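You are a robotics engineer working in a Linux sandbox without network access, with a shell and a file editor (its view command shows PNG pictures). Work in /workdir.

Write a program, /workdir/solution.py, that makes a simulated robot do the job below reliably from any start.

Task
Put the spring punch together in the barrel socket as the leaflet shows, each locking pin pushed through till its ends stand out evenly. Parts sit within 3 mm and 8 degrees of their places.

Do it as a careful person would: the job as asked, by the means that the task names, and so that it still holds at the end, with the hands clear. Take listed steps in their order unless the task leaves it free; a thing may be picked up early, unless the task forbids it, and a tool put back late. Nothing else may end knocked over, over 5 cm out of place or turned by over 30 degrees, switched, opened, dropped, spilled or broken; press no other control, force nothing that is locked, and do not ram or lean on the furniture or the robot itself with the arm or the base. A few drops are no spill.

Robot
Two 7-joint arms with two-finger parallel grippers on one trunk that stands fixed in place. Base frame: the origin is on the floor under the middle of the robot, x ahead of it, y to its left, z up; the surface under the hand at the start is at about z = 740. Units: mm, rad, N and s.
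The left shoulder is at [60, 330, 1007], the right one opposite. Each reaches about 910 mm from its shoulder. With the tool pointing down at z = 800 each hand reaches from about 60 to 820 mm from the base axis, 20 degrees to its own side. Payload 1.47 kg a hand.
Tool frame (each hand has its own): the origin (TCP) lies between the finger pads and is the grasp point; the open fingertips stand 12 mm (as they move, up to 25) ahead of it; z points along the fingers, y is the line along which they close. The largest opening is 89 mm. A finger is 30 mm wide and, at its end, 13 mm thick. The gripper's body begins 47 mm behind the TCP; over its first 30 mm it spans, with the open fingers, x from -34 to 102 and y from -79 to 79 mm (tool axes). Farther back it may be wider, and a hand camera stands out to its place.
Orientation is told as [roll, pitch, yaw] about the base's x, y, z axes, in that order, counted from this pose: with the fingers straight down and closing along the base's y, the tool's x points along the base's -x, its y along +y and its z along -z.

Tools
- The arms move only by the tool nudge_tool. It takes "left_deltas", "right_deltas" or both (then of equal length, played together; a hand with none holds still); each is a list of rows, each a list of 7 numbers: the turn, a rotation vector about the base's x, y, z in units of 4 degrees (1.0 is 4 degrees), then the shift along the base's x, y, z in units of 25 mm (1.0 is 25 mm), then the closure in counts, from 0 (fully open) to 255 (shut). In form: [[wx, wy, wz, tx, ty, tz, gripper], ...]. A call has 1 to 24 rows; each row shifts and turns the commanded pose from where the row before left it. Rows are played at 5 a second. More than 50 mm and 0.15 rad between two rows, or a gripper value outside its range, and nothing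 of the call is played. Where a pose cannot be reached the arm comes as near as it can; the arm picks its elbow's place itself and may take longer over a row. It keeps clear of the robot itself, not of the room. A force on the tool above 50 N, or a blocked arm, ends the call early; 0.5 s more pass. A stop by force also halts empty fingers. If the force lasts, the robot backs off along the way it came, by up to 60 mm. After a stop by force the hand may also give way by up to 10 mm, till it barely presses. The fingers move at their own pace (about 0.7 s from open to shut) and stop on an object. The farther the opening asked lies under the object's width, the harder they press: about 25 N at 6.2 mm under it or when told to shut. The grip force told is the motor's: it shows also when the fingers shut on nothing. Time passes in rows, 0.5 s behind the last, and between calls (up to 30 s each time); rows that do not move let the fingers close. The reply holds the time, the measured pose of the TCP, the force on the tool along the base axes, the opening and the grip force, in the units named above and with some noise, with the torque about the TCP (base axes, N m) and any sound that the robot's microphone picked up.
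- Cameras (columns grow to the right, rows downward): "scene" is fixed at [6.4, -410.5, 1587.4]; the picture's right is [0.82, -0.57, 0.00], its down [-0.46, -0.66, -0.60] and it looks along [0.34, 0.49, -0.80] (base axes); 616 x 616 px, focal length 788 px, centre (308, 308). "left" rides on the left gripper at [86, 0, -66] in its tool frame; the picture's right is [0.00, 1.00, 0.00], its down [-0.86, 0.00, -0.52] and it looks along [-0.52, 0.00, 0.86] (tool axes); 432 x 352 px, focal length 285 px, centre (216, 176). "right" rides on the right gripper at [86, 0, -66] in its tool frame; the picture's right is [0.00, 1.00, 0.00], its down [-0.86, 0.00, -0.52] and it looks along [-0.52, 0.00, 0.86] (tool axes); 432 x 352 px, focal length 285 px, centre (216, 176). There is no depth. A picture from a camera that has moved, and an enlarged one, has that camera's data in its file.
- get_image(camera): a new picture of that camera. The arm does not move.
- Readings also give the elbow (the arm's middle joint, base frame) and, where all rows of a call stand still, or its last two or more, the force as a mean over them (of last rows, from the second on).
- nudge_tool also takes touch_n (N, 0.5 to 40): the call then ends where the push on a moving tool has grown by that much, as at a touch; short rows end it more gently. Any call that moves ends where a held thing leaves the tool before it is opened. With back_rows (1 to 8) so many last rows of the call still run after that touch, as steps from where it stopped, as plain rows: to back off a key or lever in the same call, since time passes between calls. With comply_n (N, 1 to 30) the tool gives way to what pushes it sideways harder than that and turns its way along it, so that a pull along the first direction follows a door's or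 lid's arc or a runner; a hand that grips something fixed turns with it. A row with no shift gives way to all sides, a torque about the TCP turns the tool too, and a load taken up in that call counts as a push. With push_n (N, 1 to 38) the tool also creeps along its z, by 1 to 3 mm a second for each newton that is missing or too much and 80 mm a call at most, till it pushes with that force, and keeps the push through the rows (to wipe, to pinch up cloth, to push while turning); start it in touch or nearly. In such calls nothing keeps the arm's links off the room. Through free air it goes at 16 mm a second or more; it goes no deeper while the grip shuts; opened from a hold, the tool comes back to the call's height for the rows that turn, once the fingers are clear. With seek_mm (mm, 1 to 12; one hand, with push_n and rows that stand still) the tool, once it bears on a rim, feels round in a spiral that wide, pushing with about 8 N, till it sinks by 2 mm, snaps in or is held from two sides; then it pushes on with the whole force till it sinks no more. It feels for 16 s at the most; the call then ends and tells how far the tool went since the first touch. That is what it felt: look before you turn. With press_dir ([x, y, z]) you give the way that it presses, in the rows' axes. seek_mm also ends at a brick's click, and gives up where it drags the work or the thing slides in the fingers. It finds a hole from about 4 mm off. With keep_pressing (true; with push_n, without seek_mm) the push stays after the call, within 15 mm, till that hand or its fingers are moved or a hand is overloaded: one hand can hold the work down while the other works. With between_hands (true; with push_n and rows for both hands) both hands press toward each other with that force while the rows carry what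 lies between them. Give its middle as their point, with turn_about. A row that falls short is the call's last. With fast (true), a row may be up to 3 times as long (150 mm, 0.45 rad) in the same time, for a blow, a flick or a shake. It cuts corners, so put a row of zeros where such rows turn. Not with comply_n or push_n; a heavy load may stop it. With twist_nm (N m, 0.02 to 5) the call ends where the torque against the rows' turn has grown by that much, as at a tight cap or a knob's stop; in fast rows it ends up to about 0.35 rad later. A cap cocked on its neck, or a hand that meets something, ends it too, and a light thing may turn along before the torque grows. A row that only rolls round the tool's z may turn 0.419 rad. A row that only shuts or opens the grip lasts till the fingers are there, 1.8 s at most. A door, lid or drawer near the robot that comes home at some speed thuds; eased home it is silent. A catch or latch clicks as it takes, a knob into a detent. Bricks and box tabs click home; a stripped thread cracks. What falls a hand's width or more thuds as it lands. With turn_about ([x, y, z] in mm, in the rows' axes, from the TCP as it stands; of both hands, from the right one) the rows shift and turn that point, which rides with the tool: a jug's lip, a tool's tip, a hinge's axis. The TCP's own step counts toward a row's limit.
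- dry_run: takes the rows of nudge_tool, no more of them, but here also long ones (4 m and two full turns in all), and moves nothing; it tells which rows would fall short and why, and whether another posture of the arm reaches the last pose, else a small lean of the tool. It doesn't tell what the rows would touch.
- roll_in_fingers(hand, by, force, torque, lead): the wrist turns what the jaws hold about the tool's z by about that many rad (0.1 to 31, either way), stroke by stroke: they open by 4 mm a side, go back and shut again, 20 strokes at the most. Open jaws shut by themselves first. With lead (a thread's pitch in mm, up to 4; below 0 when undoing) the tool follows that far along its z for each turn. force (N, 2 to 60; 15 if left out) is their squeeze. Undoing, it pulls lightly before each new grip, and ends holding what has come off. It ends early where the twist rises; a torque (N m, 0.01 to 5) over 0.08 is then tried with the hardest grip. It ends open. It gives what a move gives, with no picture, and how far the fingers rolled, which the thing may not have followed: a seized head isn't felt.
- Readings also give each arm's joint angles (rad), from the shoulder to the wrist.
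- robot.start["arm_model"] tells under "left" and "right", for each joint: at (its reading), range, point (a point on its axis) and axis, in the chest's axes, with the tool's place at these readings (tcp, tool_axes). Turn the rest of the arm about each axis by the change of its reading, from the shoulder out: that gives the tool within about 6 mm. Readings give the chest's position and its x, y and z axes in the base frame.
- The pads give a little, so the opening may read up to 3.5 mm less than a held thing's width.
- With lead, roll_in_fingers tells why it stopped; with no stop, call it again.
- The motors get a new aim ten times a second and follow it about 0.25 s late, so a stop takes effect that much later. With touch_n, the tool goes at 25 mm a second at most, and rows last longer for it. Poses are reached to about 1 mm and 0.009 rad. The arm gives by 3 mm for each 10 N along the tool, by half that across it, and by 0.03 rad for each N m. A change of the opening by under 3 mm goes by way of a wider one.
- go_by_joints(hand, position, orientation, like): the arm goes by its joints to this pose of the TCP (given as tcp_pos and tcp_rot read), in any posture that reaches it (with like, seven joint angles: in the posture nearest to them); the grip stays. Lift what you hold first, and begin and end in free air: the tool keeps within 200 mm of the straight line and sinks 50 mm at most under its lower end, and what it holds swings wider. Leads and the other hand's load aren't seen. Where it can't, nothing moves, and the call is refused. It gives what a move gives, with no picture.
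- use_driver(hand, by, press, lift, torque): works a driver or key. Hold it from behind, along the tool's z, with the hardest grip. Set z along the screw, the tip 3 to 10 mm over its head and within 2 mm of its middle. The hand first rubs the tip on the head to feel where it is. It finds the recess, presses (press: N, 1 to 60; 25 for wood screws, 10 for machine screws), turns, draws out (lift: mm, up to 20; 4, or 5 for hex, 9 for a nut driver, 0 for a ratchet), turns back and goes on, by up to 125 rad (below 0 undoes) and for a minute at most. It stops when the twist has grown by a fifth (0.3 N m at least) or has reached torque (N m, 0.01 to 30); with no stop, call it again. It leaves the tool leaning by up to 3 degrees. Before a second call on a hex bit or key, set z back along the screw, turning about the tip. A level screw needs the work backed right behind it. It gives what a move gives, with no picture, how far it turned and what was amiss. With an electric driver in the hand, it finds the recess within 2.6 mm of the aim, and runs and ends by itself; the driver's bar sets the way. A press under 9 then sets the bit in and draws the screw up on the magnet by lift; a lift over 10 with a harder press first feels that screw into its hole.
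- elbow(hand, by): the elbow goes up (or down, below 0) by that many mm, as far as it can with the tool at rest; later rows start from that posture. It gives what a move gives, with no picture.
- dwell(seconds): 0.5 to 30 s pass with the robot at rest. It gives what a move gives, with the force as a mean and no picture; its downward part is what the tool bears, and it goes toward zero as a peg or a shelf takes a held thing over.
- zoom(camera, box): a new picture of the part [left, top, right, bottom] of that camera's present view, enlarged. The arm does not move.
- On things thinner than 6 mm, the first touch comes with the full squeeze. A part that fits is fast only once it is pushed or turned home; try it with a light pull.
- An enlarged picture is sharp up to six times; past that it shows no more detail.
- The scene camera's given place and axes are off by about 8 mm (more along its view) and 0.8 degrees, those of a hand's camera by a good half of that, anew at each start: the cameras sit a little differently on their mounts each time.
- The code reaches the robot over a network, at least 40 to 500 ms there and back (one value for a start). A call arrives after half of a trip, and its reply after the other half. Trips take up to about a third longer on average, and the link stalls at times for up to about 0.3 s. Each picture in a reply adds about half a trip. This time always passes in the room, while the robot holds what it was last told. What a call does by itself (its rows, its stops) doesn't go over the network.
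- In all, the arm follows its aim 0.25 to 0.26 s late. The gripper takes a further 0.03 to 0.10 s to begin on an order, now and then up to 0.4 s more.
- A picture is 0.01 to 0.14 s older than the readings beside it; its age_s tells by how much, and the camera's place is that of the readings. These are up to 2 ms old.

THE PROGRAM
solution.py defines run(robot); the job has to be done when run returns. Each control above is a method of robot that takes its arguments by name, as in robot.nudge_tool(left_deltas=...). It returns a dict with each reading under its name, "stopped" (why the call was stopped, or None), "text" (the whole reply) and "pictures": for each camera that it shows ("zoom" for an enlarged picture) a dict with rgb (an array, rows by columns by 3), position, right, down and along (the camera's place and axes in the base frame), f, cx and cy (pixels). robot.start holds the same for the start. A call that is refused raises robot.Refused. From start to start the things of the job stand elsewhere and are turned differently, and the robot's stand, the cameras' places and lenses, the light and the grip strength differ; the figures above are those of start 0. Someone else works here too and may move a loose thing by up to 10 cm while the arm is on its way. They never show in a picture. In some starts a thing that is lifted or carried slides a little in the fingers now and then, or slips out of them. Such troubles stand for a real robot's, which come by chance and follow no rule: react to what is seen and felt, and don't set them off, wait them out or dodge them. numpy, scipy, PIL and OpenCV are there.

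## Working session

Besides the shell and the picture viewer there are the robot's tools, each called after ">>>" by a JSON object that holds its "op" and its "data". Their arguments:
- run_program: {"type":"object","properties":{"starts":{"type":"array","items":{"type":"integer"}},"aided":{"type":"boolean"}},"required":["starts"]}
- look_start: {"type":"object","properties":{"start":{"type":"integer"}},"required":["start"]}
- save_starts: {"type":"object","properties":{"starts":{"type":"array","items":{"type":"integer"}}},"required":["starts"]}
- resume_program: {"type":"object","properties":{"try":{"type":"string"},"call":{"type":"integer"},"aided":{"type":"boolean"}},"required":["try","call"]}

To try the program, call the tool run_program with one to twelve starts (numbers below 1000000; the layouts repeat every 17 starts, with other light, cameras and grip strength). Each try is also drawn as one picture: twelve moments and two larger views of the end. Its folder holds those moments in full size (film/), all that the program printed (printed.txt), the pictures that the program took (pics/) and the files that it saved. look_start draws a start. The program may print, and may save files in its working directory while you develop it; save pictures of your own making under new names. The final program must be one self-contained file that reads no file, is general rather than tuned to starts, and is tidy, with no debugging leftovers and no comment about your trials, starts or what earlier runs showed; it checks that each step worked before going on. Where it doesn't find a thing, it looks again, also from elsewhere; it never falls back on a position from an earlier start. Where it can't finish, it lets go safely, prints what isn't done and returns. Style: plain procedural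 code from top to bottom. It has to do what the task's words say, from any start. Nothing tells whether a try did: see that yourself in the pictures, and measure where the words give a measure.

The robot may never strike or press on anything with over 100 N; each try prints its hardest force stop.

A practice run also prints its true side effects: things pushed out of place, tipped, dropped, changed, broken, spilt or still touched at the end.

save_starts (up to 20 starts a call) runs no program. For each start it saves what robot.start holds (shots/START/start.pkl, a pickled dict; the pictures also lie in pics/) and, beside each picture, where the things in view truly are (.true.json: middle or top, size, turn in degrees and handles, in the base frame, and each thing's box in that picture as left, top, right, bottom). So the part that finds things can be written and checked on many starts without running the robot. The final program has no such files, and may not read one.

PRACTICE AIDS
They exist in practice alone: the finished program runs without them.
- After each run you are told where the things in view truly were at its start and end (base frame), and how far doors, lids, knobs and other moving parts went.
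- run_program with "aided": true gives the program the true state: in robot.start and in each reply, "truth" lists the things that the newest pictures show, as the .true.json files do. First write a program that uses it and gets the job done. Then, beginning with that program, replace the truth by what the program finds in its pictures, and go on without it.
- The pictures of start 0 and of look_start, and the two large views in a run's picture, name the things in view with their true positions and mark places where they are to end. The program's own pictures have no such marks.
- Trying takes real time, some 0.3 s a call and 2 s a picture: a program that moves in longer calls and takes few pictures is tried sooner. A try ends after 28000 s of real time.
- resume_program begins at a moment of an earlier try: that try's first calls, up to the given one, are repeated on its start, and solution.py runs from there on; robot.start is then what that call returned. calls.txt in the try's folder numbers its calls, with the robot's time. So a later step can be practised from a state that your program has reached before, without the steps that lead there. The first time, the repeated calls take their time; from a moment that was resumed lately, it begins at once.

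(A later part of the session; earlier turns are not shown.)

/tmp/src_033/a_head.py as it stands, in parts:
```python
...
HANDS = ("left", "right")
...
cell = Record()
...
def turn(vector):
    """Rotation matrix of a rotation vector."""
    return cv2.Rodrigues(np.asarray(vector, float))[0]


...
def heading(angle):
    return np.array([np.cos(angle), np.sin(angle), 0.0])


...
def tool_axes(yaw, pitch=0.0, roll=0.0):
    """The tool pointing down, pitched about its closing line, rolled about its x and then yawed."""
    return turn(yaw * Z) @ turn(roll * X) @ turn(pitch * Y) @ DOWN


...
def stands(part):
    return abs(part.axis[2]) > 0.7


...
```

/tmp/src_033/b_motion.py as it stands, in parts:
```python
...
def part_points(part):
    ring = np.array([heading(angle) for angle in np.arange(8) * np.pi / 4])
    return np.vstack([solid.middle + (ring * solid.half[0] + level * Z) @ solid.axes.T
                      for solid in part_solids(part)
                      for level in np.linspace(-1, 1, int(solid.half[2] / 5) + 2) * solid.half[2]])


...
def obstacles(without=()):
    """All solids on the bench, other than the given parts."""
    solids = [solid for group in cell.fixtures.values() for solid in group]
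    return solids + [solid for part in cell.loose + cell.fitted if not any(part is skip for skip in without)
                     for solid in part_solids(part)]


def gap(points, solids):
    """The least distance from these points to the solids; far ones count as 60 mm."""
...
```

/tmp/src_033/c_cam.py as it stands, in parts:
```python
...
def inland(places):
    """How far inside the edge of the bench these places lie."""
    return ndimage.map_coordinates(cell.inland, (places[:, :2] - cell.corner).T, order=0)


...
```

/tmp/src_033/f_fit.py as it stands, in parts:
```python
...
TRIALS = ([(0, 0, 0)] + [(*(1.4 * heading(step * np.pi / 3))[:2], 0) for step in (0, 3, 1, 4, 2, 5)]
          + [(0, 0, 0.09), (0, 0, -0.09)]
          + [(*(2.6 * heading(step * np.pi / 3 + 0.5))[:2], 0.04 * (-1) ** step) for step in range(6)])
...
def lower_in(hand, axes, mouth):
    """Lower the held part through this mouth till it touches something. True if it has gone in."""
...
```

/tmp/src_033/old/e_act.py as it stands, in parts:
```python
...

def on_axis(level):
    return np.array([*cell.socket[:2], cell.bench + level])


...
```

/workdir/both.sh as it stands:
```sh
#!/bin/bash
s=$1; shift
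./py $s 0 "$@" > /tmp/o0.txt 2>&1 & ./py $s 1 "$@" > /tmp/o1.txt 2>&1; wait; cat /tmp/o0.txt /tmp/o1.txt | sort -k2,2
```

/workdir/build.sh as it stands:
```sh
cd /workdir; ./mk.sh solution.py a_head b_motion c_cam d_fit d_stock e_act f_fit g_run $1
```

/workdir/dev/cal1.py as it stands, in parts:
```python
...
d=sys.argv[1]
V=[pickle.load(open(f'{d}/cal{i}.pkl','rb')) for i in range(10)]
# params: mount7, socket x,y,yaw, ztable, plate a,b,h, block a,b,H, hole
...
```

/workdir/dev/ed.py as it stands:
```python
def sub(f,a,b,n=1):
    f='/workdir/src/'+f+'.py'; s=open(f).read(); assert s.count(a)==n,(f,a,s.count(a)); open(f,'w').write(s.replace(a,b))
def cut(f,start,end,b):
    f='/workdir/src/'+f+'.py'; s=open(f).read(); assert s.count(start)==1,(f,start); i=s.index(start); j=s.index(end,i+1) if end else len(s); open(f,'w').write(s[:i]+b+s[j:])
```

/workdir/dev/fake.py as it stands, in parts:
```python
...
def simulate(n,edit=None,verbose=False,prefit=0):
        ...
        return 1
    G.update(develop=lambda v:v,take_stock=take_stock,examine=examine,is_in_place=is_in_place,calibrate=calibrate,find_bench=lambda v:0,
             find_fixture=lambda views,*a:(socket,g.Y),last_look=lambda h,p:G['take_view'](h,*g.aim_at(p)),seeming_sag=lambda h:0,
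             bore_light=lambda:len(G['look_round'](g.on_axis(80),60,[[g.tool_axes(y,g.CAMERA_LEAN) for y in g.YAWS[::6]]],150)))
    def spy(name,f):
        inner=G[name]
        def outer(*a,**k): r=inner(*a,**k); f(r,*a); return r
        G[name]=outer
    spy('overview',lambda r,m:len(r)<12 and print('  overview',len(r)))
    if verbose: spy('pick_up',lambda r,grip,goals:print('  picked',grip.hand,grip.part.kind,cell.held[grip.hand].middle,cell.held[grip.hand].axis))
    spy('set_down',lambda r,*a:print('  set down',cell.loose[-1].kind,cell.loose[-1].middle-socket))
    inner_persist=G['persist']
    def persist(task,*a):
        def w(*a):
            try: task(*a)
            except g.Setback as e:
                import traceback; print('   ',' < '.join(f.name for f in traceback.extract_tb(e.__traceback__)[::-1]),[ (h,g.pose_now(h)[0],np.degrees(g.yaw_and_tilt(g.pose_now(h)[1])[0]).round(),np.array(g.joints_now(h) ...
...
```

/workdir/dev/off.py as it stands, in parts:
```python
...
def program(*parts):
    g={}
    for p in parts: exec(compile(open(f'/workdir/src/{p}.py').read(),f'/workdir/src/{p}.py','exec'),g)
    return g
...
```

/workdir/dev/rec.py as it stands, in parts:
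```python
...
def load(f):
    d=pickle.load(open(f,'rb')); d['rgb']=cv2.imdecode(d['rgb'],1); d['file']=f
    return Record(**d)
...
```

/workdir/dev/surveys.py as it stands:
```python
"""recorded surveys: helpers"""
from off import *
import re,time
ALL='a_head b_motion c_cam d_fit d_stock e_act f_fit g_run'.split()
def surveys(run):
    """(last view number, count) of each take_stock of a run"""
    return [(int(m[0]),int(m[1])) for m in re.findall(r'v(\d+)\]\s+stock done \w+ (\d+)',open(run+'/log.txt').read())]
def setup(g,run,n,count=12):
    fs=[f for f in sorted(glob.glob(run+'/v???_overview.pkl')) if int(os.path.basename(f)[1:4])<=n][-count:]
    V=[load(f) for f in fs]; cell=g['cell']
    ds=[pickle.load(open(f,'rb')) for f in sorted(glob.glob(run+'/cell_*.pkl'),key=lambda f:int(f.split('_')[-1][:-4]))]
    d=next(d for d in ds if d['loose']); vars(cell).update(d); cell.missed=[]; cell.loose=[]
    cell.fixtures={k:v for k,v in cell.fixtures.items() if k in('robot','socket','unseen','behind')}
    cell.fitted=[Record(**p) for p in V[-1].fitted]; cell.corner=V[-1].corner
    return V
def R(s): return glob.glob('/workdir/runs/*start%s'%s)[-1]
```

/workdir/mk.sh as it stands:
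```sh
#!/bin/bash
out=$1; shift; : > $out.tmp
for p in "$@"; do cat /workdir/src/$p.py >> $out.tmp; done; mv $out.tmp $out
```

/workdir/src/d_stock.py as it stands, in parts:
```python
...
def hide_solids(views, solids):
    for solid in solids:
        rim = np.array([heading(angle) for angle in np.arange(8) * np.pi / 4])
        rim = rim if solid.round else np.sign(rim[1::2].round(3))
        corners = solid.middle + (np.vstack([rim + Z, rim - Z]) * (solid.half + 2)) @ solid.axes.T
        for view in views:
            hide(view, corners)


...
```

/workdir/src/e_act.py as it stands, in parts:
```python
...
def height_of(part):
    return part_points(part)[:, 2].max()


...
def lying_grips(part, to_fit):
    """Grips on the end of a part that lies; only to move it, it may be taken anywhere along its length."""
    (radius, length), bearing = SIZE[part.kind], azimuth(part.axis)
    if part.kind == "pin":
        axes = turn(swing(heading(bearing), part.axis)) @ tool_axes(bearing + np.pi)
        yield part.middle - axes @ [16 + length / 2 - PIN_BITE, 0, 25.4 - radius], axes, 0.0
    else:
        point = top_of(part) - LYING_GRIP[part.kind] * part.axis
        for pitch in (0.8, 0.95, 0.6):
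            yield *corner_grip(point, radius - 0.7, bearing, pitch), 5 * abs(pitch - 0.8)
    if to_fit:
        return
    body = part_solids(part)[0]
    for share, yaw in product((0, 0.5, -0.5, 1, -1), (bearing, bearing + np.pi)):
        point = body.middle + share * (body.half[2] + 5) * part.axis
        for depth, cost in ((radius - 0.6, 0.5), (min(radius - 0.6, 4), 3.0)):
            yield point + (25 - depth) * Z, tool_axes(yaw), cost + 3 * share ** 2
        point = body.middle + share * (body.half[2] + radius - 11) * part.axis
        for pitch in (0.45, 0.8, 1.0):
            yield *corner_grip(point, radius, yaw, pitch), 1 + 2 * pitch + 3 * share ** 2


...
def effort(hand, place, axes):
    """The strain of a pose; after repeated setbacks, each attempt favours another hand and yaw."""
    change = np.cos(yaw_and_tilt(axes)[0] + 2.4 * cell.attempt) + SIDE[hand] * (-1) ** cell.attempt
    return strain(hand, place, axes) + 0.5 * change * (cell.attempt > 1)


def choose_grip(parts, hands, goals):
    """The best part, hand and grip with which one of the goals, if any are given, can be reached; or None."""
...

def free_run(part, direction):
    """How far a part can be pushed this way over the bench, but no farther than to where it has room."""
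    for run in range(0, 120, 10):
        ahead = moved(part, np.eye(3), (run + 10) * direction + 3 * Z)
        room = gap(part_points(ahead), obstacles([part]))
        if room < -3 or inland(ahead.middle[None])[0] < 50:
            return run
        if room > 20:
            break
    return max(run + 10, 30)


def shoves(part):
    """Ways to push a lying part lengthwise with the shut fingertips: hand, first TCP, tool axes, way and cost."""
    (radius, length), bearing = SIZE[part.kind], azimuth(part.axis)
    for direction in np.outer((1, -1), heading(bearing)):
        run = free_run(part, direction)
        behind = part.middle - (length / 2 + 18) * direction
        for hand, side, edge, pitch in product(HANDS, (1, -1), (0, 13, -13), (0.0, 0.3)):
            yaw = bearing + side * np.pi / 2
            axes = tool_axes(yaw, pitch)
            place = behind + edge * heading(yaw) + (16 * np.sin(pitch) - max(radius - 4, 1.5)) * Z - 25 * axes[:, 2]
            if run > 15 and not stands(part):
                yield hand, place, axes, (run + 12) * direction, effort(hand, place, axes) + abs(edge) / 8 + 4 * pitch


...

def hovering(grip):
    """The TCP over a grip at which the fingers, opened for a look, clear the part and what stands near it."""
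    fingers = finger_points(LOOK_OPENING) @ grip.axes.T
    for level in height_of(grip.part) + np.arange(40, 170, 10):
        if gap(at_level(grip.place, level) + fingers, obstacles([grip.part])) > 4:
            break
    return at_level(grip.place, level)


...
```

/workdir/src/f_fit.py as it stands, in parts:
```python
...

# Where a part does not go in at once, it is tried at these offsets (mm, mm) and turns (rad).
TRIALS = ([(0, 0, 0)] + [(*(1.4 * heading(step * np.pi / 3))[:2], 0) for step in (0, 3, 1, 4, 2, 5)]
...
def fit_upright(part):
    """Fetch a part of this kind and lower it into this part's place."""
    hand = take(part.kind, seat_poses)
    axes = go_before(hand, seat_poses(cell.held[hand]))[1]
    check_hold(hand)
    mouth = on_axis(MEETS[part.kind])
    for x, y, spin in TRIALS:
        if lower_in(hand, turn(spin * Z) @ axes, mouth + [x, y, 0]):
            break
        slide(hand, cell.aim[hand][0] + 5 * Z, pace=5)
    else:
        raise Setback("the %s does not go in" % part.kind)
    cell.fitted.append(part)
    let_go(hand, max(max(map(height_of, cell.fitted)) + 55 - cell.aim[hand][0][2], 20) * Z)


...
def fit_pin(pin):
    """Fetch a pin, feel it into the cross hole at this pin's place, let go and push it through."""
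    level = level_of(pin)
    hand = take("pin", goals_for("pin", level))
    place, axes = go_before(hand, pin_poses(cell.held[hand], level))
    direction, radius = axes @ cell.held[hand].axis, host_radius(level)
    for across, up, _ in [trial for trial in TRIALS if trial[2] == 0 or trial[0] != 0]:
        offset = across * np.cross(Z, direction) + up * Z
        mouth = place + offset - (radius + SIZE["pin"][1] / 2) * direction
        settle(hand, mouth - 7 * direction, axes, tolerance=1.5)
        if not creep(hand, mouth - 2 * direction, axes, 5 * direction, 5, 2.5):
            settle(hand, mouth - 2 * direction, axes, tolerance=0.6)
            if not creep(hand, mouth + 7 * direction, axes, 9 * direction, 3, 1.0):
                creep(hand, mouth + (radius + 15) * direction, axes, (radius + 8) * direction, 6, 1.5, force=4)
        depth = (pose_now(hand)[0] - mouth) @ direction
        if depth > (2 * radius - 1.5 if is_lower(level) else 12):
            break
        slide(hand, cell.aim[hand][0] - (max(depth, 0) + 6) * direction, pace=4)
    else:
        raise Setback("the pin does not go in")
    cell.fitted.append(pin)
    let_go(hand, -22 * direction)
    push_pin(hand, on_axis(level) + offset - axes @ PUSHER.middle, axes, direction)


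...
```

```bash
cd /workdir && ./py - <<'E'
from ed import *
sub('e_act','''            yield point + (25 - depth) * Z, tool_axes(yaw), cost + 3 * share ** 2
''','''            yield point + (25 - depth) * Z, tool_axes(yaw), cost + 3 * share ** 2
        for roll in np.array([1, -1]) * np.arcsin((radius - 3) / (radius + 13.5)):
            axes = tool_axes(yaw, 0, roll)
            yield point - 22.5 * axes[:, 2], axes, 4 + 3 * share ** 2
''')
sub('e_act','''    """Grips on the end of a part that lies; only to move it, it may be taken anywhere along its length."""''',
'''    """Grips on the end of a part that lies; only to move it, it may be taken anywhere, also from aslant."""''')
cut('e_act','def free_run(part, direction):','def shoves(part):','''def free_run(part, direction):
    """How far a part can be pushed this way over the bench, and whether it can be gripped at the end of that."""
    start, run, freed = part.middle, 0, False
    while run < 240 and not freed:
        part.middle = start + (run + 15) * direction
        if gap(part_points(part) + 3 * Z, obstacles([part])) < -3 or inland(part.middle[None])[0] < 50:
            break
        run, freed = run + 15, run % 30 == 15 and choose_grip([part], HANDS, None) is not None
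    part.middle = start
    return run, freed


''')
sub('e_act','''        run = free_run(part, direction)
''','''        run, freed = free_run(part, direction)
        cost = run / 20 if freed else 20 - run / 30
''')
sub('e_act','''                yield hand, place, axes, (run + 12) * direction, effort(hand, place, axes) + abs(edge) / 8 + 4 * pitch''',
'''                yield (hand, place, axes, (min(run, 90) + 12) * direction,
                       cost + effort(hand, place, axes) + abs(edge) / 8 + 4 * pitch)''')
cut('f_fit','# Where a part does not go in at once','def on_axis','''# Where a part does not go in at once, it is tried at these offsets; the keyed barrel is first turned by these angles.
SHIFTS = [radius * heading(step * np.pi / 3 + skew) for radius, skew, steps in (
    (0, 0, [0]), (1.4, 0, (0, 3, 1, 4, 2, 5)), (2.6, 0.5, range(6))) for step in steps]
SPINS = (0.1, -0.1, 0.2, -0.2)


''')
sub('f_fit','''    for x, y, spin in TRIALS:
        if lower_in(hand, turn(spin * Z) @ axes, mouth + [x, y, 0]):
''','''    trials = [(shift, 0.0) for shift in SHIFTS]
    if part.kind == "barrel":
        trials[1:1] = [(SHIFTS[0], spin) for spin in SPINS]
    for shift, spin in trials:
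        if lower_in(hand, turn(spin * Z) @ axes, mouth + shift):
''')
sub('f_fit','''in [trial for trial in TRIALS if trial[2] == 0 or trial[0] != 0]:''','in SHIFTS:')
sub('g_run','range(8)','range(10)')
E
cat dev/ed.py; grep -n "def free_run" -A42 src/e_act.py; ls runs/033_start236/cell* runs/033_start224/cell* runs/033_start221/cell* | tr '\n' ' '; grep -n "SETBACK\|shoved" runs/033_start236/log.txt runs/033_start224/log.txt | cut -c1-220; grep -h "lower_in False" runs/03*/log.txt runs/02[0-9]*/log.txt | wc -l
```

```text
def sub(f,a,b,n=1):
    f='/workdir/src/'+f+'.py'; s=open(f).read(); assert s.count(a)==n,(f,a,s.count(a)); open(f,'w').write(s.replace(a,b))
def cut(f,start,end,b):
    f='/workdir/src/'+f+'.py'; s=open(f).read(); assert s.count(start)==1,(f,start); i=s.index(start); j=s.index(end,i+1) if end else len(s); open(f,'w').write(s[:i]+b+s[j:])
191:def free_run(part, direction):
192-    """How far a part can be pushed this way over the bench, and whether it can be gripped at the end of that."""
193-    start, run, freed = part.middle, 0, False
194-    while run < 240 and not freed:
195-        part.middle = start + (run + 15) * direction
196-        if gap(part_points(part) + 3 * Z, obstacles([part])) < -3 or inland(part.middle[None])[0] < 50:
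197-            break
198-        run, freed = run + 15, run % 30 == 15 and choose_grip([part], HANDS, None) is not None
199-    part.middle = start
200-    return run, freed
201-
202-
203-def shoves(part):
204-    """Ways to push a lying part lengthwise with the shut fingertips: hand, first TCP, tool axes, way and cost."""
205-    (radius, length), bearing = SIZE[part.kind], azimuth(part.axis)
206-    for direction in np.outer((1, -1), heading(bearing)):
207-        run, freed = free_run(part, direction)
208-        cost = run / 20 if freed else 20 - run / 30
209-        behind = part.middle - (length / 2 + 18) * direction
210-        for hand, side, edge, pitch in product(HANDS, (1, -1), (0, 13, -13), (0.0, 0.3)):
211-            yaw = bearing + side * np.pi / 2
212-            axes = tool_axes(yaw, pitch)
213-            place = behind + edge * heading(yaw) + (16 * np.sin(pitch) - max(radius - 4, 1.5)) * Z - 25 * axes[:, 2]
214-            if run > 15 and not stands(part):
215-                yield (hand, place, axes, (min(run, 90) + 12) * direction,
216-                       cost + effort(hand, place, axes) + abs(edge) / 8 + 4 * pitch)
217-
218-
219-def shove(part):
220-    """Push a part that lies too tight for the fingers out of its corner."""
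221-    for hand, place, axes, way, _ in sorted(shoves(part), key=lambda option: option[-1]):
222-        if all(grip_room(hand, part, place + share * way, axes, [0]) > 0.5 for share in np.linspace(0, 1, 7)):
223-            break
224-    else:
225-        raise Setback("no way to take the " + part.kind)
226-    make_fist(hand)
227-    travel(hand, place + 70 * Z, axes, afresh=True)
228-    settle(hand, place + 70 * Z, axes, tolerance=1.2)
229-    cell.retreat[hand] = place + 70 * Z
230-    if creep(hand, place, axes, -70 * Z, 18, 4):
231-        place = pose_now(hand)[0] + Z
232-    creep(hand, place + way, axes, way, 20, 3, force=8)
233-    part.middle, part.examined = part.middle + pose_now(hand)[0] - place - 12 * unit(way), False
runs/033_start221/cell_000.pkl runs/033_start221/cell_005.pkl runs/033_start221/cell_099.pkl runs/033_start221/cell_1032.pkl runs/033_start221/cell_1093.pkl runs/033_start221/cell_1101.pkl runs/033_start221/cell_189.pkl runs/033_start221/cell_220.pkl runs/033_start221/cell_223.pkl runs/033_start221/cell_293.pkl runs/033_start221/cell_296.pkl runs/033_start221/cell_355.pkl runs/033_start221/cell_358.pkl runs/033_start221/cell_424.pkl runs/033_start221/cell_427.pkl runs/033_start221/cell_486.pkl runs/033_start221/cell_489.pkl runs/033_start221/cell_587.pkl runs/033_start221/cell_660.pkl runs/033_start221/cell_731.pkl runs/033_start221/cell_764.pkl runs/033_start221/cell_767.pkl runs/033_start221/cell_884.pkl runs/033_start221/cell_918.pkl runs/033_start221/cell_921.pkl runs/033_start224/cell_000.pkl runs/033_start224/cell_005.pkl runs/033_start224/cell_095.pkl runs/033_start224/cell_1098.pkl runs/033_start224/cell_1106.pkl runs/033_start224/cell_172.pkl runs/033_start224/cell_202.pkl runs/033_start224/cell_205.pkl runs/033_start224/cell_309.pkl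 runs/033_start224/cell_343.pkl runs/033_start224/cell_346.pkl runs/033_start224/cell_498.pkl runs/033_start224/cell_577.pkl runs/033_start224/cell_608.pkl runs/033_start224/cell_611.pkl runs/033_start224/cell_821.pkl runs/033_start224/cell_826.pkl runs/033_start224/cell_939.pkl runs/033_start224/cell_992.pkl runs/033_start236/cell_000.pkl runs/033_start236/cell_005.pkl runs/033_start236/cell_101.pkl runs/033_start236/cell_1054.pkl runs/033_start236/cell_1057.pkl runs/033_start236/cell_1118.pkl runs/033_start236/cell_1121.pkl runs/033_start236/cell_1182.pkl runs/033_start236/cell_1185.pkl runs/033_start236/cell_121.pkl runs/033_start236/cell_124.pkl runs/033_start236/cell_1246.pkl runs/033_start236/cell_1249.pkl runs/033_start236/cell_1310.pkl runs/033_start236/cell_165.pkl runs/033_start236/cell_227.pkl runs/033_start236/cell_255.pkl runs/033_start236/cell_258.pkl runs/033_start236/cell_314.pkl runs/033_start236/cell_317.pkl runs/033_start236/cell_372.pkl runs/033_start236/cell_375.pkl runs/033_start236/cell_472.pkl runs/033_start236/cell_545.pkl runs/033_start236/cell_582.pkl runs/033_start236/cell_585.pkl runs/033_start236/cell_716.pkl runs/033_start236/cell_744.pkl runs/033_start236/cell_747.pkl runs/033_start236/cell_924.pkl runs/033_start236/cell_928.pkl runs/033_start236/cell_990.pkl runs/033_start236/cell_993.pkl runs/033_start236/log.txt:28:[121 t216 v33] SETBACK the pin is no longer where it was | last_look < pick_up < move_aside < make_room
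runs/033_start236/log.txt:54:[255 t426 v60] SETBACK dropped on purpose: return spring | play < travel < go_before < fit_upright < do_step
runs/033_start236/log.txt:66:[314 t531 v76] SETBACK the return spring is not where it seemed to be | examine < take < fit_upright < do_step
runs/033_start236/log.txt:78:[372 t638 v92] SETBACK the return spring is not where it seemed to be | examine < take < fit_upright < do_step
runs/033_start236/log.txt:112:[582 t950 v127] SETBACK dropped on purpose: pin | play < travel < go_before < fit_pin < do_step
runs/033_start236/log.txt:131:[744 t1211 v154] SETBACK dropped on purpose: outer spring | play < travel < go_before < fit_upright < do_step
runs/033_start236/log.txt:139:[825 t1356 v172]    shoved outer spring at [ 501.1 -186.6  752.8] err [-4.9  7.4  0.8] tilt 90/90 yaw err 174.7
runs/033_start236/log.txt:141:[854 t1420 v175]    shoved outer spring at [ 508.3 -224.5  752.2] err [0.3 7.5 0.2] tilt 90/90 yaw err -178.6
runs/033_start236/log.txt:143:[882 t1477 v178]    shoved outer spring at [ 511.6 -260.3  753.1] err [1.6 5.7 1.1] tilt 90/90 yaw err 179.6
runs/033_start236/log.txt:145:[912 t1542 v181]    shoved outer spring at [ 512.3 -295.1  751.5] err [ 0.3  5.9 -0.5] tilt 90/90 yaw err 179.8
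runs/033_start236/log.txt:147:[924 t1564 v184] SETBACK no way to take the outer spring | shove < move_aside < take < fit_upright < do_step
runs/033_start236/log.txt:155:[990 t1690 v202] SETBACK no way to take the outer spring | shove < move_aside < take < fit_upright < do_step
runs/033_start236/log.txt:163:[1054 t1813 v220] SETBACK no way to take the outer spring | shove < move_aside < take < fit_upright < do_step
runs/033_start236/log.txt:171:[1118 t1937 v238] SETBACK no way to take the outer spring | shove < move_aside < take < fit_upright < do_step
runs/033_start236/log.txt:179:[1182 t2060 v256] SETBACK no way to take the outer spring | shove < move_aside < take < fit_upright < do_step
runs/033_start236/log.txt:187:[1246 t2183 v274] SETBACK no way to take the outer spring | shove < move_aside < take < fit_upright < do_step
runs/033_start236/log.txt:195:[1310 t2301 v292] SETBACK no way to take the outer spring | shove < move_aside < take < fit_upright < do_step
runs/033_start224/log.txt:41:[202 t412 v42] SETBACK dropped on purpose: return spring | play < travel < go_before < fit_upright < do_step
runs/033_start224/log.txt:66:[343 t684 v66] SETBACK dropped on purpose: plunger | play < travel < go_before < fit_upright < do_step
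runs/033_start224/log.txt:100:[608 t1191 v105] SETBACK dropped on purpose: outer spring | play < travel < go_before < fit_upright < do_step
runs/033_start224/log.txt:108:[693 t1383 v123]    shoved outer spring at [ 496.1 -138.5  751.5] err [ 5.1  8.5 -0.5] tilt 90/90 yaw err -175.9
runs/033_start224/log.txt:110:[725 t1461 v126]    shoved outer spring at [470.8 -27.5 751.9] err [ 1.8 -5.5 -0.1] tilt 90/90 yaw err 179.6
runs/033_start224/log.txt:112:[759 t1544 v129]    shoved outer spring at [ 493.9 -138.5  750.6] err [ 2.9  7.5 -1.4] tilt 90/90 yaw err -179.2
runs/033_start224/log.txt:114:[789 t1623 v132]    shoved outer spring at [469.9 -26.8 753.4] err [ 0.9 -5.8  1.4] tilt 90/90 yaw err -179.5
runs/033_start224/log.txt:116:[821 t1705 v135]    shoved outer spring at [445.8  97.6 751.4] err [-8.2 -7.4 -0.6] tilt 90/90 yaw err 179.4
runs/033_start224/log.txt:117:[821 t1705 v135] SETBACK no way to take the outer spring | take < fit_upright < do_step
70
```

```bash
cd /workdir && cat > dev/tight2.py <<'E'
from surveys import *
cases=[('033_start236',924,(512,-301),0),('033_start236',924,(501,-158),0),('033_start236',924,(515,-158),8),('033_start224',821,(482,-91),15),('033_start224',821,(470,-27),15),('033_start224',821,(495,-91),15)]
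for run,n,xy,yaw in cases[int(sys.argv[1])::2]:
    run='/workdir/runs/'+run; kind='outer spring'
    g=program(*ALL); cell=g['cell']; cell.failed_grips=[]
    vars(cell).update(pickle.load(open(f'{run}/cell_{int(n):03d}.pkl','rb'))); cell.inland=np.full(g['PLAN_SIZE'],100.); cell.attempt=1
    cell.reading={h+'_joint angles':g['posture_for'](h,g['parking_place'](h),g['tool_axes'](g['SIDE'][h]*1.6)) for h in g['HANDS']}
    parts=[p for p in cell.loose if p.kind==kind]; t=time.time()
    parts[0].middle=np.array([*xy,752.]); parts[0].axis=g['heading'](np.radians(yaw-90))
    o='## %s %s gap %.0f'%(run[-3:],xy,g['gap'](g['part_points'](parts[0]),cell.fixtures['leaflet']))
    for name,goals in (('fit',g['goals_for'](kind,g['SEATED'][kind])),('move',None)):
        r=g['choose_grip'](parts,g['HANDS'],goals)
        if r: h=g['in_tool'](r.way,r.place,r.axes); o+=' | %s %s %s %s z%s room %.1f'%(name,r.hand,h.middle.round(1),h.axis.round(2),r.axes[:,2].round(2),g['grip_room'](r.hand,r.part,r.place,r.axes))
        else: o+=' | %s None'%name
    if not r:
        o+=str([g['free_run'](parts[0],s*parts[0].axis) for s in (1,-1)])
        for hand,place,axes,way,c in sorted(g['shoves'](parts[0]),key=lambda o:o[-1]):
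            room=min(g['grip_room'](hand,parts[0],place+s*way,axes,[0]) for s in np.linspace(0,1,7))
            if room>.5: o+=' shove %s %s room %.1f'%(hand,way.round(),room); break
        else: o+=' no shove'
    print(o,'%.1fs'%(time.time()-t))
E
./both.sh dev/tight2.py
```

```text
## 224 (470, -27) gap 4 | fit None | move None[(75, False), (30, True)] shove left [-11.  41.  -0.] room 3.7 29.6s
## 224 (482, -91) gap 2 | fit None | move None[(60, False), (120, True)] shove left [ 19. -70.   0.] room 3.4 52.6s
## 224 (495, -91) gap -10 | fit None | move None[(0, False), (0, False)] no shove 4.5s
## 236 (501, -158) gap 29 | fit None | move left [ 0.   0.  22.5] [ 1. -0.  0.] z[ 0.35 -0.   -0.94] room 22.7 2.1s
## 236 (512, -301) gap 35 | fit None | move left [24.   0.  22.5] [ 1. -0.  0.] z[ 0.35 -0.   -0.94] room 26.6 5.1s
## 236 (515, -158) gap 17 | fit None | move left [ 0.   0.  22.5] [ 1. -0.  0.] z[ 0.35  0.05 -0.94] room 11.8 2.6s
```

```bash
cd /workdir && ./py - <<'E'
from ed import *
sub('e_act','''    for direction in np.outer((1, -1), heading(bearing)):
        run, freed''','''    for direction in np.outer(() if stands(part) else (1, -1), heading(bearing)):
        run, freed''')
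sub('e_act','            if run > 15 and not stands(part):','            if run > 15:')
s=open('/workdir/dev/fake.py').read()
if 'hovering' not in s:
    s=s.replace("    spy('overview',","    spy('hovering',lambda r,grip:r[2]>g.height_of(grip.part)+41 and print('  hover',grip.part.kind,round(r[2]-g.height_of(grip.part))))\n    spy('overview',")
    open('/workdir/dev/fake.py','w').write(s)
E
(T=1500 ./py dev/fake.py 0 1 2 3 4 5 6 7 8 > /tmp/f0.txt 2>&1 & T=1500 ./py dev/fake.py 9 10 11 12 13 14 15 16 > /tmp/f1.txt 2>&1; wait); cat /tmp/f0.txt /tmp/f1.txt | uniq | cut -c1-200
```

```text
#### layout 0
The punch is assembled.
  cpu 17 t 720 {'calls': 428, 'pics': 80, 'nolook': 0}
#### layout 1
  cal views 7
  set down pin [110. 120.   3.]
The punch is assembled.
  cpu 27 t 769 {'calls': 454, 'pics': 83, 'nolook': 0}
#### layout 2
  set down barrel [140.  120.   12.5]
  set down barrel [140.  120.   42.5]
  set down collar [110.  90.   4.]
The punch is assembled.
  cpu 29 t 891 {'calls': 519, 'pics': 92, 'nolook': 0}
#### layout 3
  cal views 7
  set down pin [200. 210.   3.]
The punch is assembled.
  cpu 27 t 788 {'calls': 460, 'pics': 82, 'nolook': 0}
#### layout 4
  cal views 7
The punch is assembled.
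  cpu 20 t 746 {'calls': 431, 'pics': 78, 'nolook': 0}
#### layout 5
  set down collar [140.  -0.   4.]
  set down pin [ 20. 270.   3.]
  set down pin [140.   0.   3.]
The punch is assembled.
  cpu 33 t 865 {'calls': 513, 'pics': 92, 'nolook': 0}
#### layout 6
  cal views 7
  set down barrel [200.  210.   42.5]
  set down pin [80.  90.1  3. ]
The punch is assembled.
  cpu 41 t 828 {'calls': 488, 'pics': 87, 'nolook': 0}
#### layout 7
  cal views 7
  set down pin [200. 180.   3.]
The punch is assembled.
  cpu 18 t 761 {'calls': 451, 'pics': 82, 'nolook': 0}
#### layout 8
  cal views 7
The punch is assembled.
  cpu 24 t 718 {'calls': 426, 'pics': 78, 'nolook': 0}
#### layout 9
The punch is assembled.
  cpu 24 t 727 {'calls': 431, 'pics': 80, 'nolook': 0}
#### layout 10
  cal views 7
The punch is assembled.
  cpu 16 t 733 {'calls': 429, 'pics': 78, 'nolook': 0}
#### layout 11
The punch is assembled.
  cpu 15 t 727 {'calls': 429, 'pics': 79, 'nolook': 0}
#### layout 12
  cal views 7
  set down pin [-10. 210.   3.]
The punch is assembled.
  cpu 19 t 779 {'calls': 456, 'pics': 82, 'nolook': 0}
#### layout 13
The punch is assembled.
  cpu 29 t 718 {'calls': 427, 'pics': 79, 'nolook': 0}
#### layout 14
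  cal views 7
  set down collar [140. -30.   4.]
  few views collar
The punch is assembled.
  cpu 30 t 832 {'calls': 482, 'pics': 92, 'nolook': 0}
#### layout 15
  set down pin [170. 210.   3.]
The punch is assembled.
  cpu 21 t 770 {'calls': 457, 'pics': 84, 'nolook': 0}
#### layout 16
The punch is assembled.
  cpu 18 t 748 {'calls': 438, 'pics': 80, 'nolook': 0}
```

```bash
cd /workdir && ./build.sh z_dev && python3 -c "import ast;ast.parse(open('solution.py').read())" && df -h /workdir | tail -1
```

```text
/dev/vda        252G  4.9G   77G   7% /
```

>>> {"op": "run_program", "data": {"starts": [238,239,240,241,242,243,244,245,247,249,250,253], "aided": true}}

```text
start 238: the program ran to its end; ended at 1531 s after 920 calls; force stops 0; side effects: none; picture: runs/034_start238/film.png
truly, at the start (base frame, mm): drilled barrel middle [449.0, 73.0, 782.0], turned -78.0 degrees; return spring middle [374.0, 162.0, 768.0], turned -88.0 degrees; pointed plunger middle [375.0, 104.0, 816.0], turned -88.0 degrees; locking pin middle [241.0, -180.0, 743.0], turned -90.0 degrees; outer spring middle [423.0, -129.0, 759.0], turned 65.0 degrees; brass collar middle [254.0, 58.0, 744.0], turned -128.0 degrees; locking pin middle [238.0, -117.0, 743.0], turned 158.0 degrees; pin rest middle [327.0, -160.0, 752.0], turned -90.0 degrees; plunger stand middle [374.0, 164.0, 765.0], turned -88.0 degrees; leaflet middle [653.0, -10.0, 873.0], turned -99.0 degrees; scrap tray middle [442.0, -550.0, 754.0], turned -90.0 degrees
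truly, at the end (base frame, mm): drilled barrel middle [317.0, -10.0, 792.0], turned -89.0 degrees; pointed plunger middle [317.0, -10.0, 828.0], turned -89.0 degrees; locking pin middle [317.0, -11.0, 822.0], turned -89.0 degrees; outer spring middle [317.0, -10.0, 854.0], turned 87.0 degrees; brass collar middle [317.0, -10.0, 877.0], turned -129.0 degrees; locking pin middle [317.0, -10.0, 885.0], turned 90.0 degrees; scrap tray middle [442.0, -550.0, 754.0], turned -90.0 degrees; leaflet middle [641.0, -750.0, 873.0], turned -90.0 degrees
Setback: dropped on purpose: return spring
Setback: dropped on purpose: plunger
Setback: dropped on purpose: pin
Setback: dropped on purpose: outer spring
The punch is assembled.

start 239: the program ran to its end; ended at 2151 s after 1258 calls; force stops 0; side effects: none; picture: runs/034_start239/film.png
truly, at the start (base frame, mm): drilled barrel middle [412.0, 240.0, 782.0], turned -179.0 degrees; return spring middle [283.0, 102.0, 768.0], turned -69.0 degrees; pointed plunger middle [304.0, 48.0, 816.0], turned -69.0 degrees; locking pin middle [385.0, -199.0, 743.0], turned 111.0 degrees; outer spring middle [346.0, -37.0, 759.0], turned 70.0 degrees; brass collar middle [320.0, -193.0, 744.0], turned 68.0 degrees; locking pin middle [249.0, -62.0, 743.0], turned -32.0 degrees; leaflet middle [615.0, -118.0, 873.0], turned -98.0 degrees; pin rest middle [327.0, -260.0, 752.0], turned -90.0 degrees; plunger stand middle [282.0, 104.0, 765.0], turned -69.0 degrees
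truly, at the end (base frame, mm): drilled barrel middle [317.0, -110.0, 792.0], turned 90.0 degrees; pointed plunger middle [317.0, -110.0, 828.0], turned 90.0 degrees; locking pin middle [317.0, -111.0, 885.0], turned 90.0 degrees; outer spring middle [317.0, -110.0, 854.0], turned 16.0 degrees; brass collar middle [317.0, -110.0, 877.0], turned 69.0 degrees; locking pin middle [317.0, -111.0, 822.0], turned 89.0 degrees; scrap tray middle [442.0, -650.0, 754.0], turned -90.0 degrees
Setback: the pin is not where it seemed to be
Setback: dropped on purpose: barrel
Setback: dropped on purpose: return spring
Setback: the plunger slipped out of the fingers
Setback: the fingers missed the pin
Setback: dropped on purpose: outer spring
Setback: dropped on purpose: pin
The punch is assembled.

start 240: the program ran to its end; ended at 1933 s after 1108 calls; force stops 0; side effects: none; picture: runs/034_start240/film.png
truly, at the start (base frame, mm): drilled barrel middle [216.0, -134.0, 753.0], turned -91.0 degrees; return spring middle [386.0, 91.0, 768.0], turned -127.0 degrees; pointed plunger middle [351.0, 45.0, 816.0], turned -127.0 degrees; locking pin middle [477.0, -115.0, 743.0], turned 112.0 degrees; outer spring middle [426.0, -90.0, 759.0], turned -4.0 degrees; brass collar middle [481.0, -128.0, 747.0], turned 143.0 degrees; locking pin middle [262.0, 38.0, 743.0], turned -5.0 degrees; plunger stand middle [387.0, 92.0, 765.0], turned -127.0 degrees; pin rest middle [327.0, -260.0, 752.0], turned -90.0 degrees; leaflet middle [633.0, -68.0, 873.0], turned -84.0 degrees
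truly, at the end (base frame, mm): drilled barrel middle [317.0, -110.0, 792.0], turned -92.0 degrees; return spring middle [450.0, 99.0, 745.0], turned 131.0 degrees; pointed plunger middle [351.0, 45.0, 816.0], turned -127.0 degrees; outer spring middle [426.0, -90.0, 759.0], turned -4.0 degrees; locking pin middle [262.0, 38.0, 743.0], turned -5.0 degrees; scrap tray middle [442.0, -650.0, 754.0], turned -90.0 degrees
Setback: the barrel slipped out of the fingers
Setback: dropped on purpose: barrel
Setback: dropped on purpose: return spring
Setback: the return spring slipped out of the fingers
Setback: the return spring is not where it seemed to be
Setback: the fingers came down on something at the return spring
Setback: no way to take the return spring
Setback: the return spring is not where it seemed to be
Setback: the fingers came down on something at the return spring
Setback: the fingers came down on something at the return spring
Setback: the return spring is not where it seemed to be
Setback: the fingers came down on something at the return spring
Not done: fit the return spring (leaflet, picture 3); fit the plunger (leaflet, picture 4); fit the pin (leaflet, picture 5); fit the outer spring (leaflet, picture 6); fit the collar (leaflet, picture 7); fit the pin (leaflet, picture 8); check the lower pin

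start 241: the program ran to its end; ended at 2492 s after 1454 calls; force stops 0; side effects: none; picture: runs/034_start241/film.png
truly, at the start (base frame, mm): drilled barrel middle [482.0, 63.0, 782.0], turned -71.0 degrees; return spring middle [394.0, 41.0, 768.0], turned -82.0 degrees; pointed plunger middle [402.0, -16.0, 816.0], turned -82.0 degrees; locking pin middle [277.0, -370.0, 743.0], turned 80.0 degrees; outer spring middle [375.0, -154.0, 759.0], turned -125.0 degrees; brass collar middle [243.0, 43.0, 744.0], turned 90.0 degrees; locking pin middle [248.0, -55.0, 743.0], turned -101.0 degrees; plunger stand middle [394.0, 43.0, 765.0], turned -82.0 degrees; pin rest middle [327.0, -260.0, 752.0], turned -90.0 degrees; leaflet middle [608.0, -210.0, 873.0], turned -82.0 degrees
truly, at the end (base frame, mm): drilled barrel middle [317.0, -110.0, 792.0], turned -90.0 degrees; pointed plunger middle [361.0, -60.0, 819.0], turned -59.0 degrees; locking pin middle [277.0, -370.0, 743.0], turned 80.0 degrees; outer spring middle [375.0, -154.0, 759.0], turned -125.0 degrees; brass collar middle [243.0, 43.0, 744.0], turned 90.0 degrees; locking pin middle [248.0, -55.0, 743.0], turned -101.0 degrees; scrap tray middle [442.0, -650.0, 754.0], turned -90.0 degrees
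Setback: dropped on purpose: barrel
Setback: the barrel is not where it seemed to be
Setback: the barrel is not where it seemed to be
Setback: the barrel is not where it seemed to be
Setback: the barrel is not where it seemed to be
Setback: dropped on purpose: return spring
Setback: dropped on purpose: plunger
Setback: the plunger is not where it seemed to be
Setback: the plunger is not where it seemed to be
Setback: the plunger is not where it seemed to be
Setback: the plunger is not to be seen
Setback: the plunger is not where it seemed to be
Setback: the plunger is not where it seemed to be
Setback: the plunger is not where it seemed to be
Setback: the plunger is not where it seemed to be
Setback: neither camera gets a view
Not done: fit the plunger (leaflet, picture 4); fit the pin (leaflet, picture 5); fit the outer spring (leaflet, picture 6); fit the collar (leaflet, picture 7); fit the pin (leaflet, picture 8); check the lower pin

start 242: the program ran to its end; ended at 1279 s after 774 calls; force stops 0; side effects: none; picture: runs/034_start242/film.png
truly, at the start (base frame, mm): drilled barrel middle [247.0, -54.0, 782.0], turned -76.0 degrees; return spring middle [280.0, 147.0, 768.0], turned -80.0 degrees; pointed plunger middle [290.0, 90.0, 816.0], turned -80.0 degrees; locking pin middle [280.0, -280.0, 743.0], turned -154.0 degrees; outer spring middle [461.0, 262.0, 759.0], turned 112.0 degrees; brass collar middle [229.0, -135.0, 744.0], turned 99.0 degrees; locking pin middle [224.0, -162.0, 743.0], turned 151.0 degrees; leaflet middle [506.0, -61.0, 873.0], turned -89.0 degrees; pin rest middle [327.0, -160.0, 752.0], turned -90.0 degrees; plunger stand middle [280.0, 149.0, 765.0], turned -80.0 degrees
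truly, at the end (base frame, mm): drilled barrel middle [317.0, -10.0, 792.0], turned -91.0 degrees; pointed plunger middle [317.0, -10.0, 828.0], turned -90.0 degrees; locking pin middle [317.0, -9.0, 885.0], turned -90.0 degrees; outer spring middle [317.0, -10.0, 854.0], turned 27.0 degrees; brass collar middle [317.0, -10.0, 877.0], turned 105.0 degrees; locking pin middle [317.0, -10.0, 822.0], turned -91.0 degrees; scrap tray middle [442.0, -550.0, 754.0], turned -90.0 degrees; leaflet middle [641.0, -750.0, 873.0], turned -90.0 degrees
Setback: dropped on purpose: barrel
Setback: dropped on purpose: outer spring
The punch is assembled.

start 243: the program ran to its end; ended at 2371 s after 1291 calls; force stops 0; side effects: none; picture: runs/034_start243/film.png
truly, at the start (base frame, mm): drilled barrel middle [271.0, 49.0, 782.0], turned 78.0 degrees; return spring middle [429.0, 77.0, 768.0], turned -110.0 degrees; pointed plunger middle [409.0, 22.0, 816.0], turned -110.0 degrees; locking pin middle [260.0, -370.0, 743.0], turned 33.0 degrees; outer spring middle [315.0, 20.0, 759.0], turned -83.0 degrees; brass collar middle [295.0, -28.0, 744.0], turned -14.0 degrees; locking pin middle [250.0, -91.0, 743.0], turned -34.0 degrees; plunger stand middle [430.0, 79.0, 765.0], turned -110.0 degrees; pin rest middle [327.0, -260.0, 752.0], turned -90.0 degrees; leaflet middle [654.0, -77.0, 873.0], turned -103.0 degrees
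truly, at the end (base frame, mm): drilled barrel middle [317.0, -110.0, 792.0], turned 91.0 degrees; pointed plunger middle [317.0, -110.0, 828.0], turned 90.0 degrees; locking pin middle [318.0, -109.0, 885.0], turned 90.0 degrees; outer spring middle [317.0, -110.0, 854.0], turned 105.0 degrees; brass collar middle [317.0, -110.0, 877.0], turned -16.0 degrees; locking pin middle [317.0, -109.0, 822.0], turned -90.0 degrees; scrap tray middle [442.0, -650.0, 754.0], turned -90.0 degrees
Setback: dropped on purpose: barrel
Setback: dropped on purpose: return spring
Setback: dropped on purpose: plunger
Setback: no way to take the plunger
Setback: dropped on purpose: outer spring
Setback: dropped on purpose: collar
The punch is assembled.

start 244: the program ran to its end; ended at 2004 s after 1068 calls; force stops 0; side effects: none; picture: runs/034_start244/film.png
truly, at the start (base frame, mm): drilled barrel middle [288.0, 93.0, 782.0], turned 26.0 degrees; return spring middle [354.0, 214.0, 768.0], turned -99.0 degrees; pointed plunger middle [346.0, 157.0, 816.0], turned -99.0 degrees; locking pin middle [306.0, 25.0, 751.0], turned -19.0 degrees; outer spring middle [429.0, 160.0, 759.0], turned -172.0 degrees; brass collar middle [226.0, -63.0, 744.0], turned -71.0 degrees; locking pin middle [396.0, -78.0, 743.0], turned 44.0 degrees; leaflet middle [558.0, -109.0, 873.0], turned -86.0 degrees; plunger stand middle [354.0, 216.0, 765.0], turned -99.0 degrees; pin rest middle [327.0, -160.0, 752.0], turned -90.0 degrees
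truly, at the end (base frame, mm): drilled barrel middle [317.0, -10.0, 792.0], turned -91.0 degrees; pointed plunger middle [317.0, -10.0, 828.0], turned -90.0 degrees; locking pin middle [317.0, -9.0, 822.0], turned -90.0 degrees; outer spring middle [317.0, -10.0, 854.0], turned -173.0 degrees; brass collar middle [317.0, -10.0, 877.0], turned -82.0 degrees; locking pin middle [317.0, -10.0, 885.0], turned 90.0 degrees; scrap tray middle [442.0, -550.0, 754.0], turned -90.0 degrees; leaflet middle [641.0, -750.0, 873.0], turned -90.0 degrees
Setback: dropped on purpose: barrel
Setback: dropped on purpose: return spring
Setback: dropped on purpose: collar
The punch is assembled.

start 245: the program ran to its end; ended at 1472 s after 965 calls; force stops 0; side effects: none; picture: runs/034_start245/film.png
truly, at the start (base frame, mm): drilled barrel middle [226.0, 98.0, 782.0], turned -25.0 degrees; return spring middle [366.0, 164.0, 768.0], turned -76.0 degrees; pointed plunger middle [380.0, 108.0, 816.0], turned -76.0 degrees; locking pin middle [393.0, -68.0, 743.0], turned -170.0 degrees; outer spring middle [237.0, -114.0, 759.0], turned -57.0 degrees; brass collar middle [452.0, 174.0, 744.0], turned 122.0 degrees; locking pin middle [389.0, 43.0, 743.0], turned -20.0 degrees; leaflet middle [564.0, -175.0, 873.0], turned -93.0 degrees; plunger stand middle [365.0, 166.0, 765.0], turned -76.0 degrees; pin rest middle [327.0, -210.0, 752.0], turned -90.0 degrees
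truly, at the end (base frame, mm): drilled barrel middle [317.0, -60.0, 792.0], turned -88.0 degrees; pointed plunger middle [317.0, -60.0, 828.0], turned -92.0 degrees; locking pin middle [317.0, -60.0, 885.0], turned -90.0 degrees; outer spring middle [317.0, -60.0, 854.0], turned -76.0 degrees; brass collar middle [317.0, -60.0, 877.0], turned 124.0 degrees; locking pin middle [317.0, -60.0, 822.0], turned 90.0 degrees; scrap tray middle [442.0, -600.0, 754.0], turned -90.0 degrees
Setback: dropped on purpose: return spring
Setback: dropped on purpose: pin
Setback: dropped on purpose: outer spring
Setback: dropped on purpose: collar
The punch is assembled.

start 247: the program ran to its end; ended at 1612 s after 847 calls; force stops 0; side effects: none; picture: runs/034_start247/film.png
truly, at the start (base frame, mm): drilled barrel middle [267.0, 147.0, 782.0], turned 180.0 degrees; return spring middle [342.0, 40.0, 768.0], turned -91.0 degrees; pointed plunger middle [341.0, -18.0, 816.0], turned -91.0 degrees; locking pin middle [411.0, -304.0, 743.0], turned 141.0 degrees; outer spring middle [450.0, 36.0, 759.0], turned 124.0 degrees; brass collar middle [255.0, -8.0, 744.0], turned 26.0 degrees; locking pin middle [222.0, -155.0, 743.0], turned 140.0 degrees; pin rest middle [327.0, -260.0, 752.0], turned -90.0 degrees; plunger stand middle [342.0, 42.0, 765.0], turned -91.0 degrees; leaflet middle [615.0, -23.0, 873.0], turned -91.0 degrees
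truly, at the end (base frame, mm): drilled barrel middle [317.0, -110.0, 792.0], turned -90.0 degrees; return spring middle [354.0, -72.0, 751.0], turned -127.0 degrees; pointed plunger middle [341.0, -18.0, 816.0], turned -91.0 degrees; locking pin middle [411.0, -304.0, 743.0], turned 141.0 degrees; outer spring middle [450.0, 36.0, 759.0], turned 124.0 degrees; brass collar middle [255.0, -8.0, 744.0], turned 26.0 degrees; locking pin middle [222.0, -155.0, 743.0], turned 140.0 degrees; scrap tray middle [442.0, -650.0, 754.0], turned -90.0 degrees
Setback: dropped on purpose: barrel
Setback: dropped on purpose: return spring
Setback: no way to take the return spring
Setback: the fingers came down on something at the return spring
Setback: no way to take the return spring
Setback: the return spring is not where it seemed to be
Setback: the return spring is not where it seemed to be
Setback: no way to take the return spring
Setback: the return spring is not where it seemed to be
Setback: the return spring is not where it seemed to be
Setback: the return spring is not where it seemed to be
Not done: fit the return spring (leaflet, picture 3); fit the plunger (leaflet, picture 4); fit the pin (leaflet, picture 5); fit the outer spring (leaflet, picture 6); fit the collar (leaflet, picture 7); fit the pin (leaflet, picture 8); check the lower pin

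start 249: the program ran to its end; ended at 2220 s after 917 calls; force stops 0; side effects: none; picture: runs/034_start249/film.png
truly, at the start (base frame, mm): drilled barrel middle [219.0, -157.0, 782.0], turned 125.0 degrees; return spring middle [404.0, 73.0, 768.0], turned -83.0 degrees; pointed plunger middle [411.0, 16.0, 816.0], turned -83.0 degrees; locking pin middle [370.0, -343.0, 743.0], turned 26.0 degrees; outer spring middle [283.0, 120.0, 759.0], turned -144.0 degrees; brass collar middle [294.0, 222.0, 744.0], turned -145.0 degrees; locking pin middle [409.0, -125.0, 743.0], turned -90.0 degrees; plunger stand middle [404.0, 75.0, 765.0], turned -83.0 degrees; pin rest middle [327.0, -260.0, 752.0], turned -90.0 degrees; leaflet middle [608.0, -41.0, 873.0], turned -80.0 degrees
truly, at the end (base frame, mm): drilled barrel middle [317.0, -110.0, 792.0], turned 87.0 degrees; return spring middle [359.0, 25.0, 745.0], turned 20.0 degrees; pointed plunger middle [411.0, 16.0, 816.0], turned -83.0 degrees; locking pin middle [370.0, -343.0, 743.0], turned 26.0 degrees; outer spring middle [283.0, 120.0, 759.0], turned -144.0 degrees; brass collar middle [294.0, 222.0, 744.0], turned -145.0 degrees; locking pin middle [409.0, -125.0, 743.0], turned -90.0 degrees; scrap tray middle [442.0, -650.0, 754.0], turned -90.0 degrees
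Setback: it found no way there; nothing moved
Setback: dropped on purpose: barrel
Setback: dropped on purpose: return spring
Setback: the fingers came down on something at the return spring
Setback: no way to take the return spring
Setback: no way to take the return spring
Setback: no way to take the return spring
Setback: no way to take the return spring
Setback: no way to take the return spring
Setback: no way to take the return spring
Setback: no way to take the return spring
Setback: no way to take the return spring
Not done: fit the return spring (leaflet, picture 3); fit the plunger (leaflet, picture 4); fit the pin (leaflet, picture 5); fit the outer spring (leaflet, picture 6); fit the collar (leaflet, picture 7); fit the pin (leaflet, picture 8); check the lower pin

start 250: the program ran to its end; ended at 1849 s after 1077 calls; force stops 0; side effects: none; picture: runs/034_start250/film.png
truly, at the start (base frame, mm): drilled barrel middle [447.0, -49.0, 782.0], turned 171.0 degrees; return spring middle [390.0, 124.0, 768.0], turned -119.0 degrees; pointed plunger middle [361.0, 73.0, 816.0], turned -119.0 degrees; locking pin middle [425.0, -245.0, 743.0], turned -1.0 degrees; outer spring middle [244.0, 130.0, 759.0], turned 151.0 degrees; brass collar middle [427.0, -161.0, 744.0], turned -44.0 degrees; locking pin middle [260.0, -74.0, 743.0], turned -115.0 degrees; leaflet middle [589.0, 86.0, 873.0], turned -87.0 degrees; plunger stand middle [391.0, 126.0, 765.0], turned -119.0 degrees; pin rest middle [327.0, -160.0, 752.0], turned -90.0 degrees
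truly, at the end (base frame, mm): drilled barrel middle [317.0, -10.0, 792.0], turned 91.0 degrees; pointed plunger middle [317.0, -10.0, 828.0], turned -90.0 degrees; locking pin middle [317.0, -9.0, 822.0], turned 90.0 degrees; outer spring middle [317.0, -10.0, 854.0], turned 135.0 degrees; brass collar middle [317.0, -10.0, 877.0], turned -45.0 degrees; locking pin middle [317.0, -9.0, 885.0], turned -90.0 degrees; scrap tray middle [442.0, -550.0, 754.0], turned -90.0 degrees; leaflet middle [641.0, -750.0, 873.0], turned -90.0 degrees
Setback: dropped on purpose: plunger
Setback: dropped on purpose: pin
Setback: dropped on purpose: outer spring
Setback: dropped on purpose: collar
Setback: dropped on purpose: pin
The punch is assembled.

start 253: the program ran to its end; ended at 5077 s after 3058 calls; force stops 0; side effects: none; picture: runs/034_start253/film.png
truly, at the start (base frame, mm): drilled barrel middle [237.0, 61.0, 782.0], turned 130.0 degrees; return spring middle [376.0, 92.0, 768.0], turned -99.0 degrees; pointed plunger middle [367.0, 35.0, 816.0], turned -99.0 degrees; locking pin middle [240.0, -82.0, 743.0], turned 138.0 degrees; outer spring middle [471.0, -113.0, 759.0], turned 146.0 degrees; brass collar middle [462.0, -1.0, 744.0], turned -136.0 degrees; locking pin middle [423.0, -129.0, 743.0], turned 130.0 degrees; plunger stand middle [376.0, 94.0, 765.0], turned -99.0 degrees; pin rest middle [327.0, -260.0, 752.0], turned -90.0 degrees; leaflet middle [644.0, -190.0, 873.0], turned -83.0 degrees
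truly, at the end (base frame, mm): drilled barrel middle [317.0, -110.0, 792.0], turned 95.0 degrees; return spring middle [362.0, -2.0, 745.0], turned 91.0 degrees; pointed plunger middle [317.0, -110.0, 824.0], turned -85.0 degrees; locking pin middle [317.0, -110.0, 822.0], turned 96.0 degrees; outer spring middle [317.0, -110.0, 854.0], turned -132.0 degrees; brass collar middle [317.0, -110.0, 877.0], turned -138.0 degrees; locking pin middle [312.0, 76.0, 743.0], turned -83.0 degrees; scrap tray middle [442.0, -650.0, 754.0], turned -90.0 degrees
Setback: dropped on purpose: barrel
Setback: dropped on purpose: return spring
Setback: no way to take the return spring
Setback: no way to take the return spring
Setback: no way to take the return spring
Setback: no way to take the return spring
Setback: no way to take the return spring
Setback: no way to take the return spring
Setback: dropped on purpose: plunger
Setback: dropped on purpose: pin
Setback: dropped on purpose: outer spring
Setback: dropped on purpose: collar
Setback: the pin is not in its place
Setback: the fingers came down on something at the pin
Setback: the pin is not in its place
Setback: the pin is not in its place
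Setback: the pin is not in its place
Setback: the pin is not in its place
Setback: the fingers came down on something at the pin
Setback: the pin is not in its place
Setback: the fingers missed the pin
Setback: the pin is not in its place
Not done: fit the pin (leaflet, picture 8); check the lower pin
```

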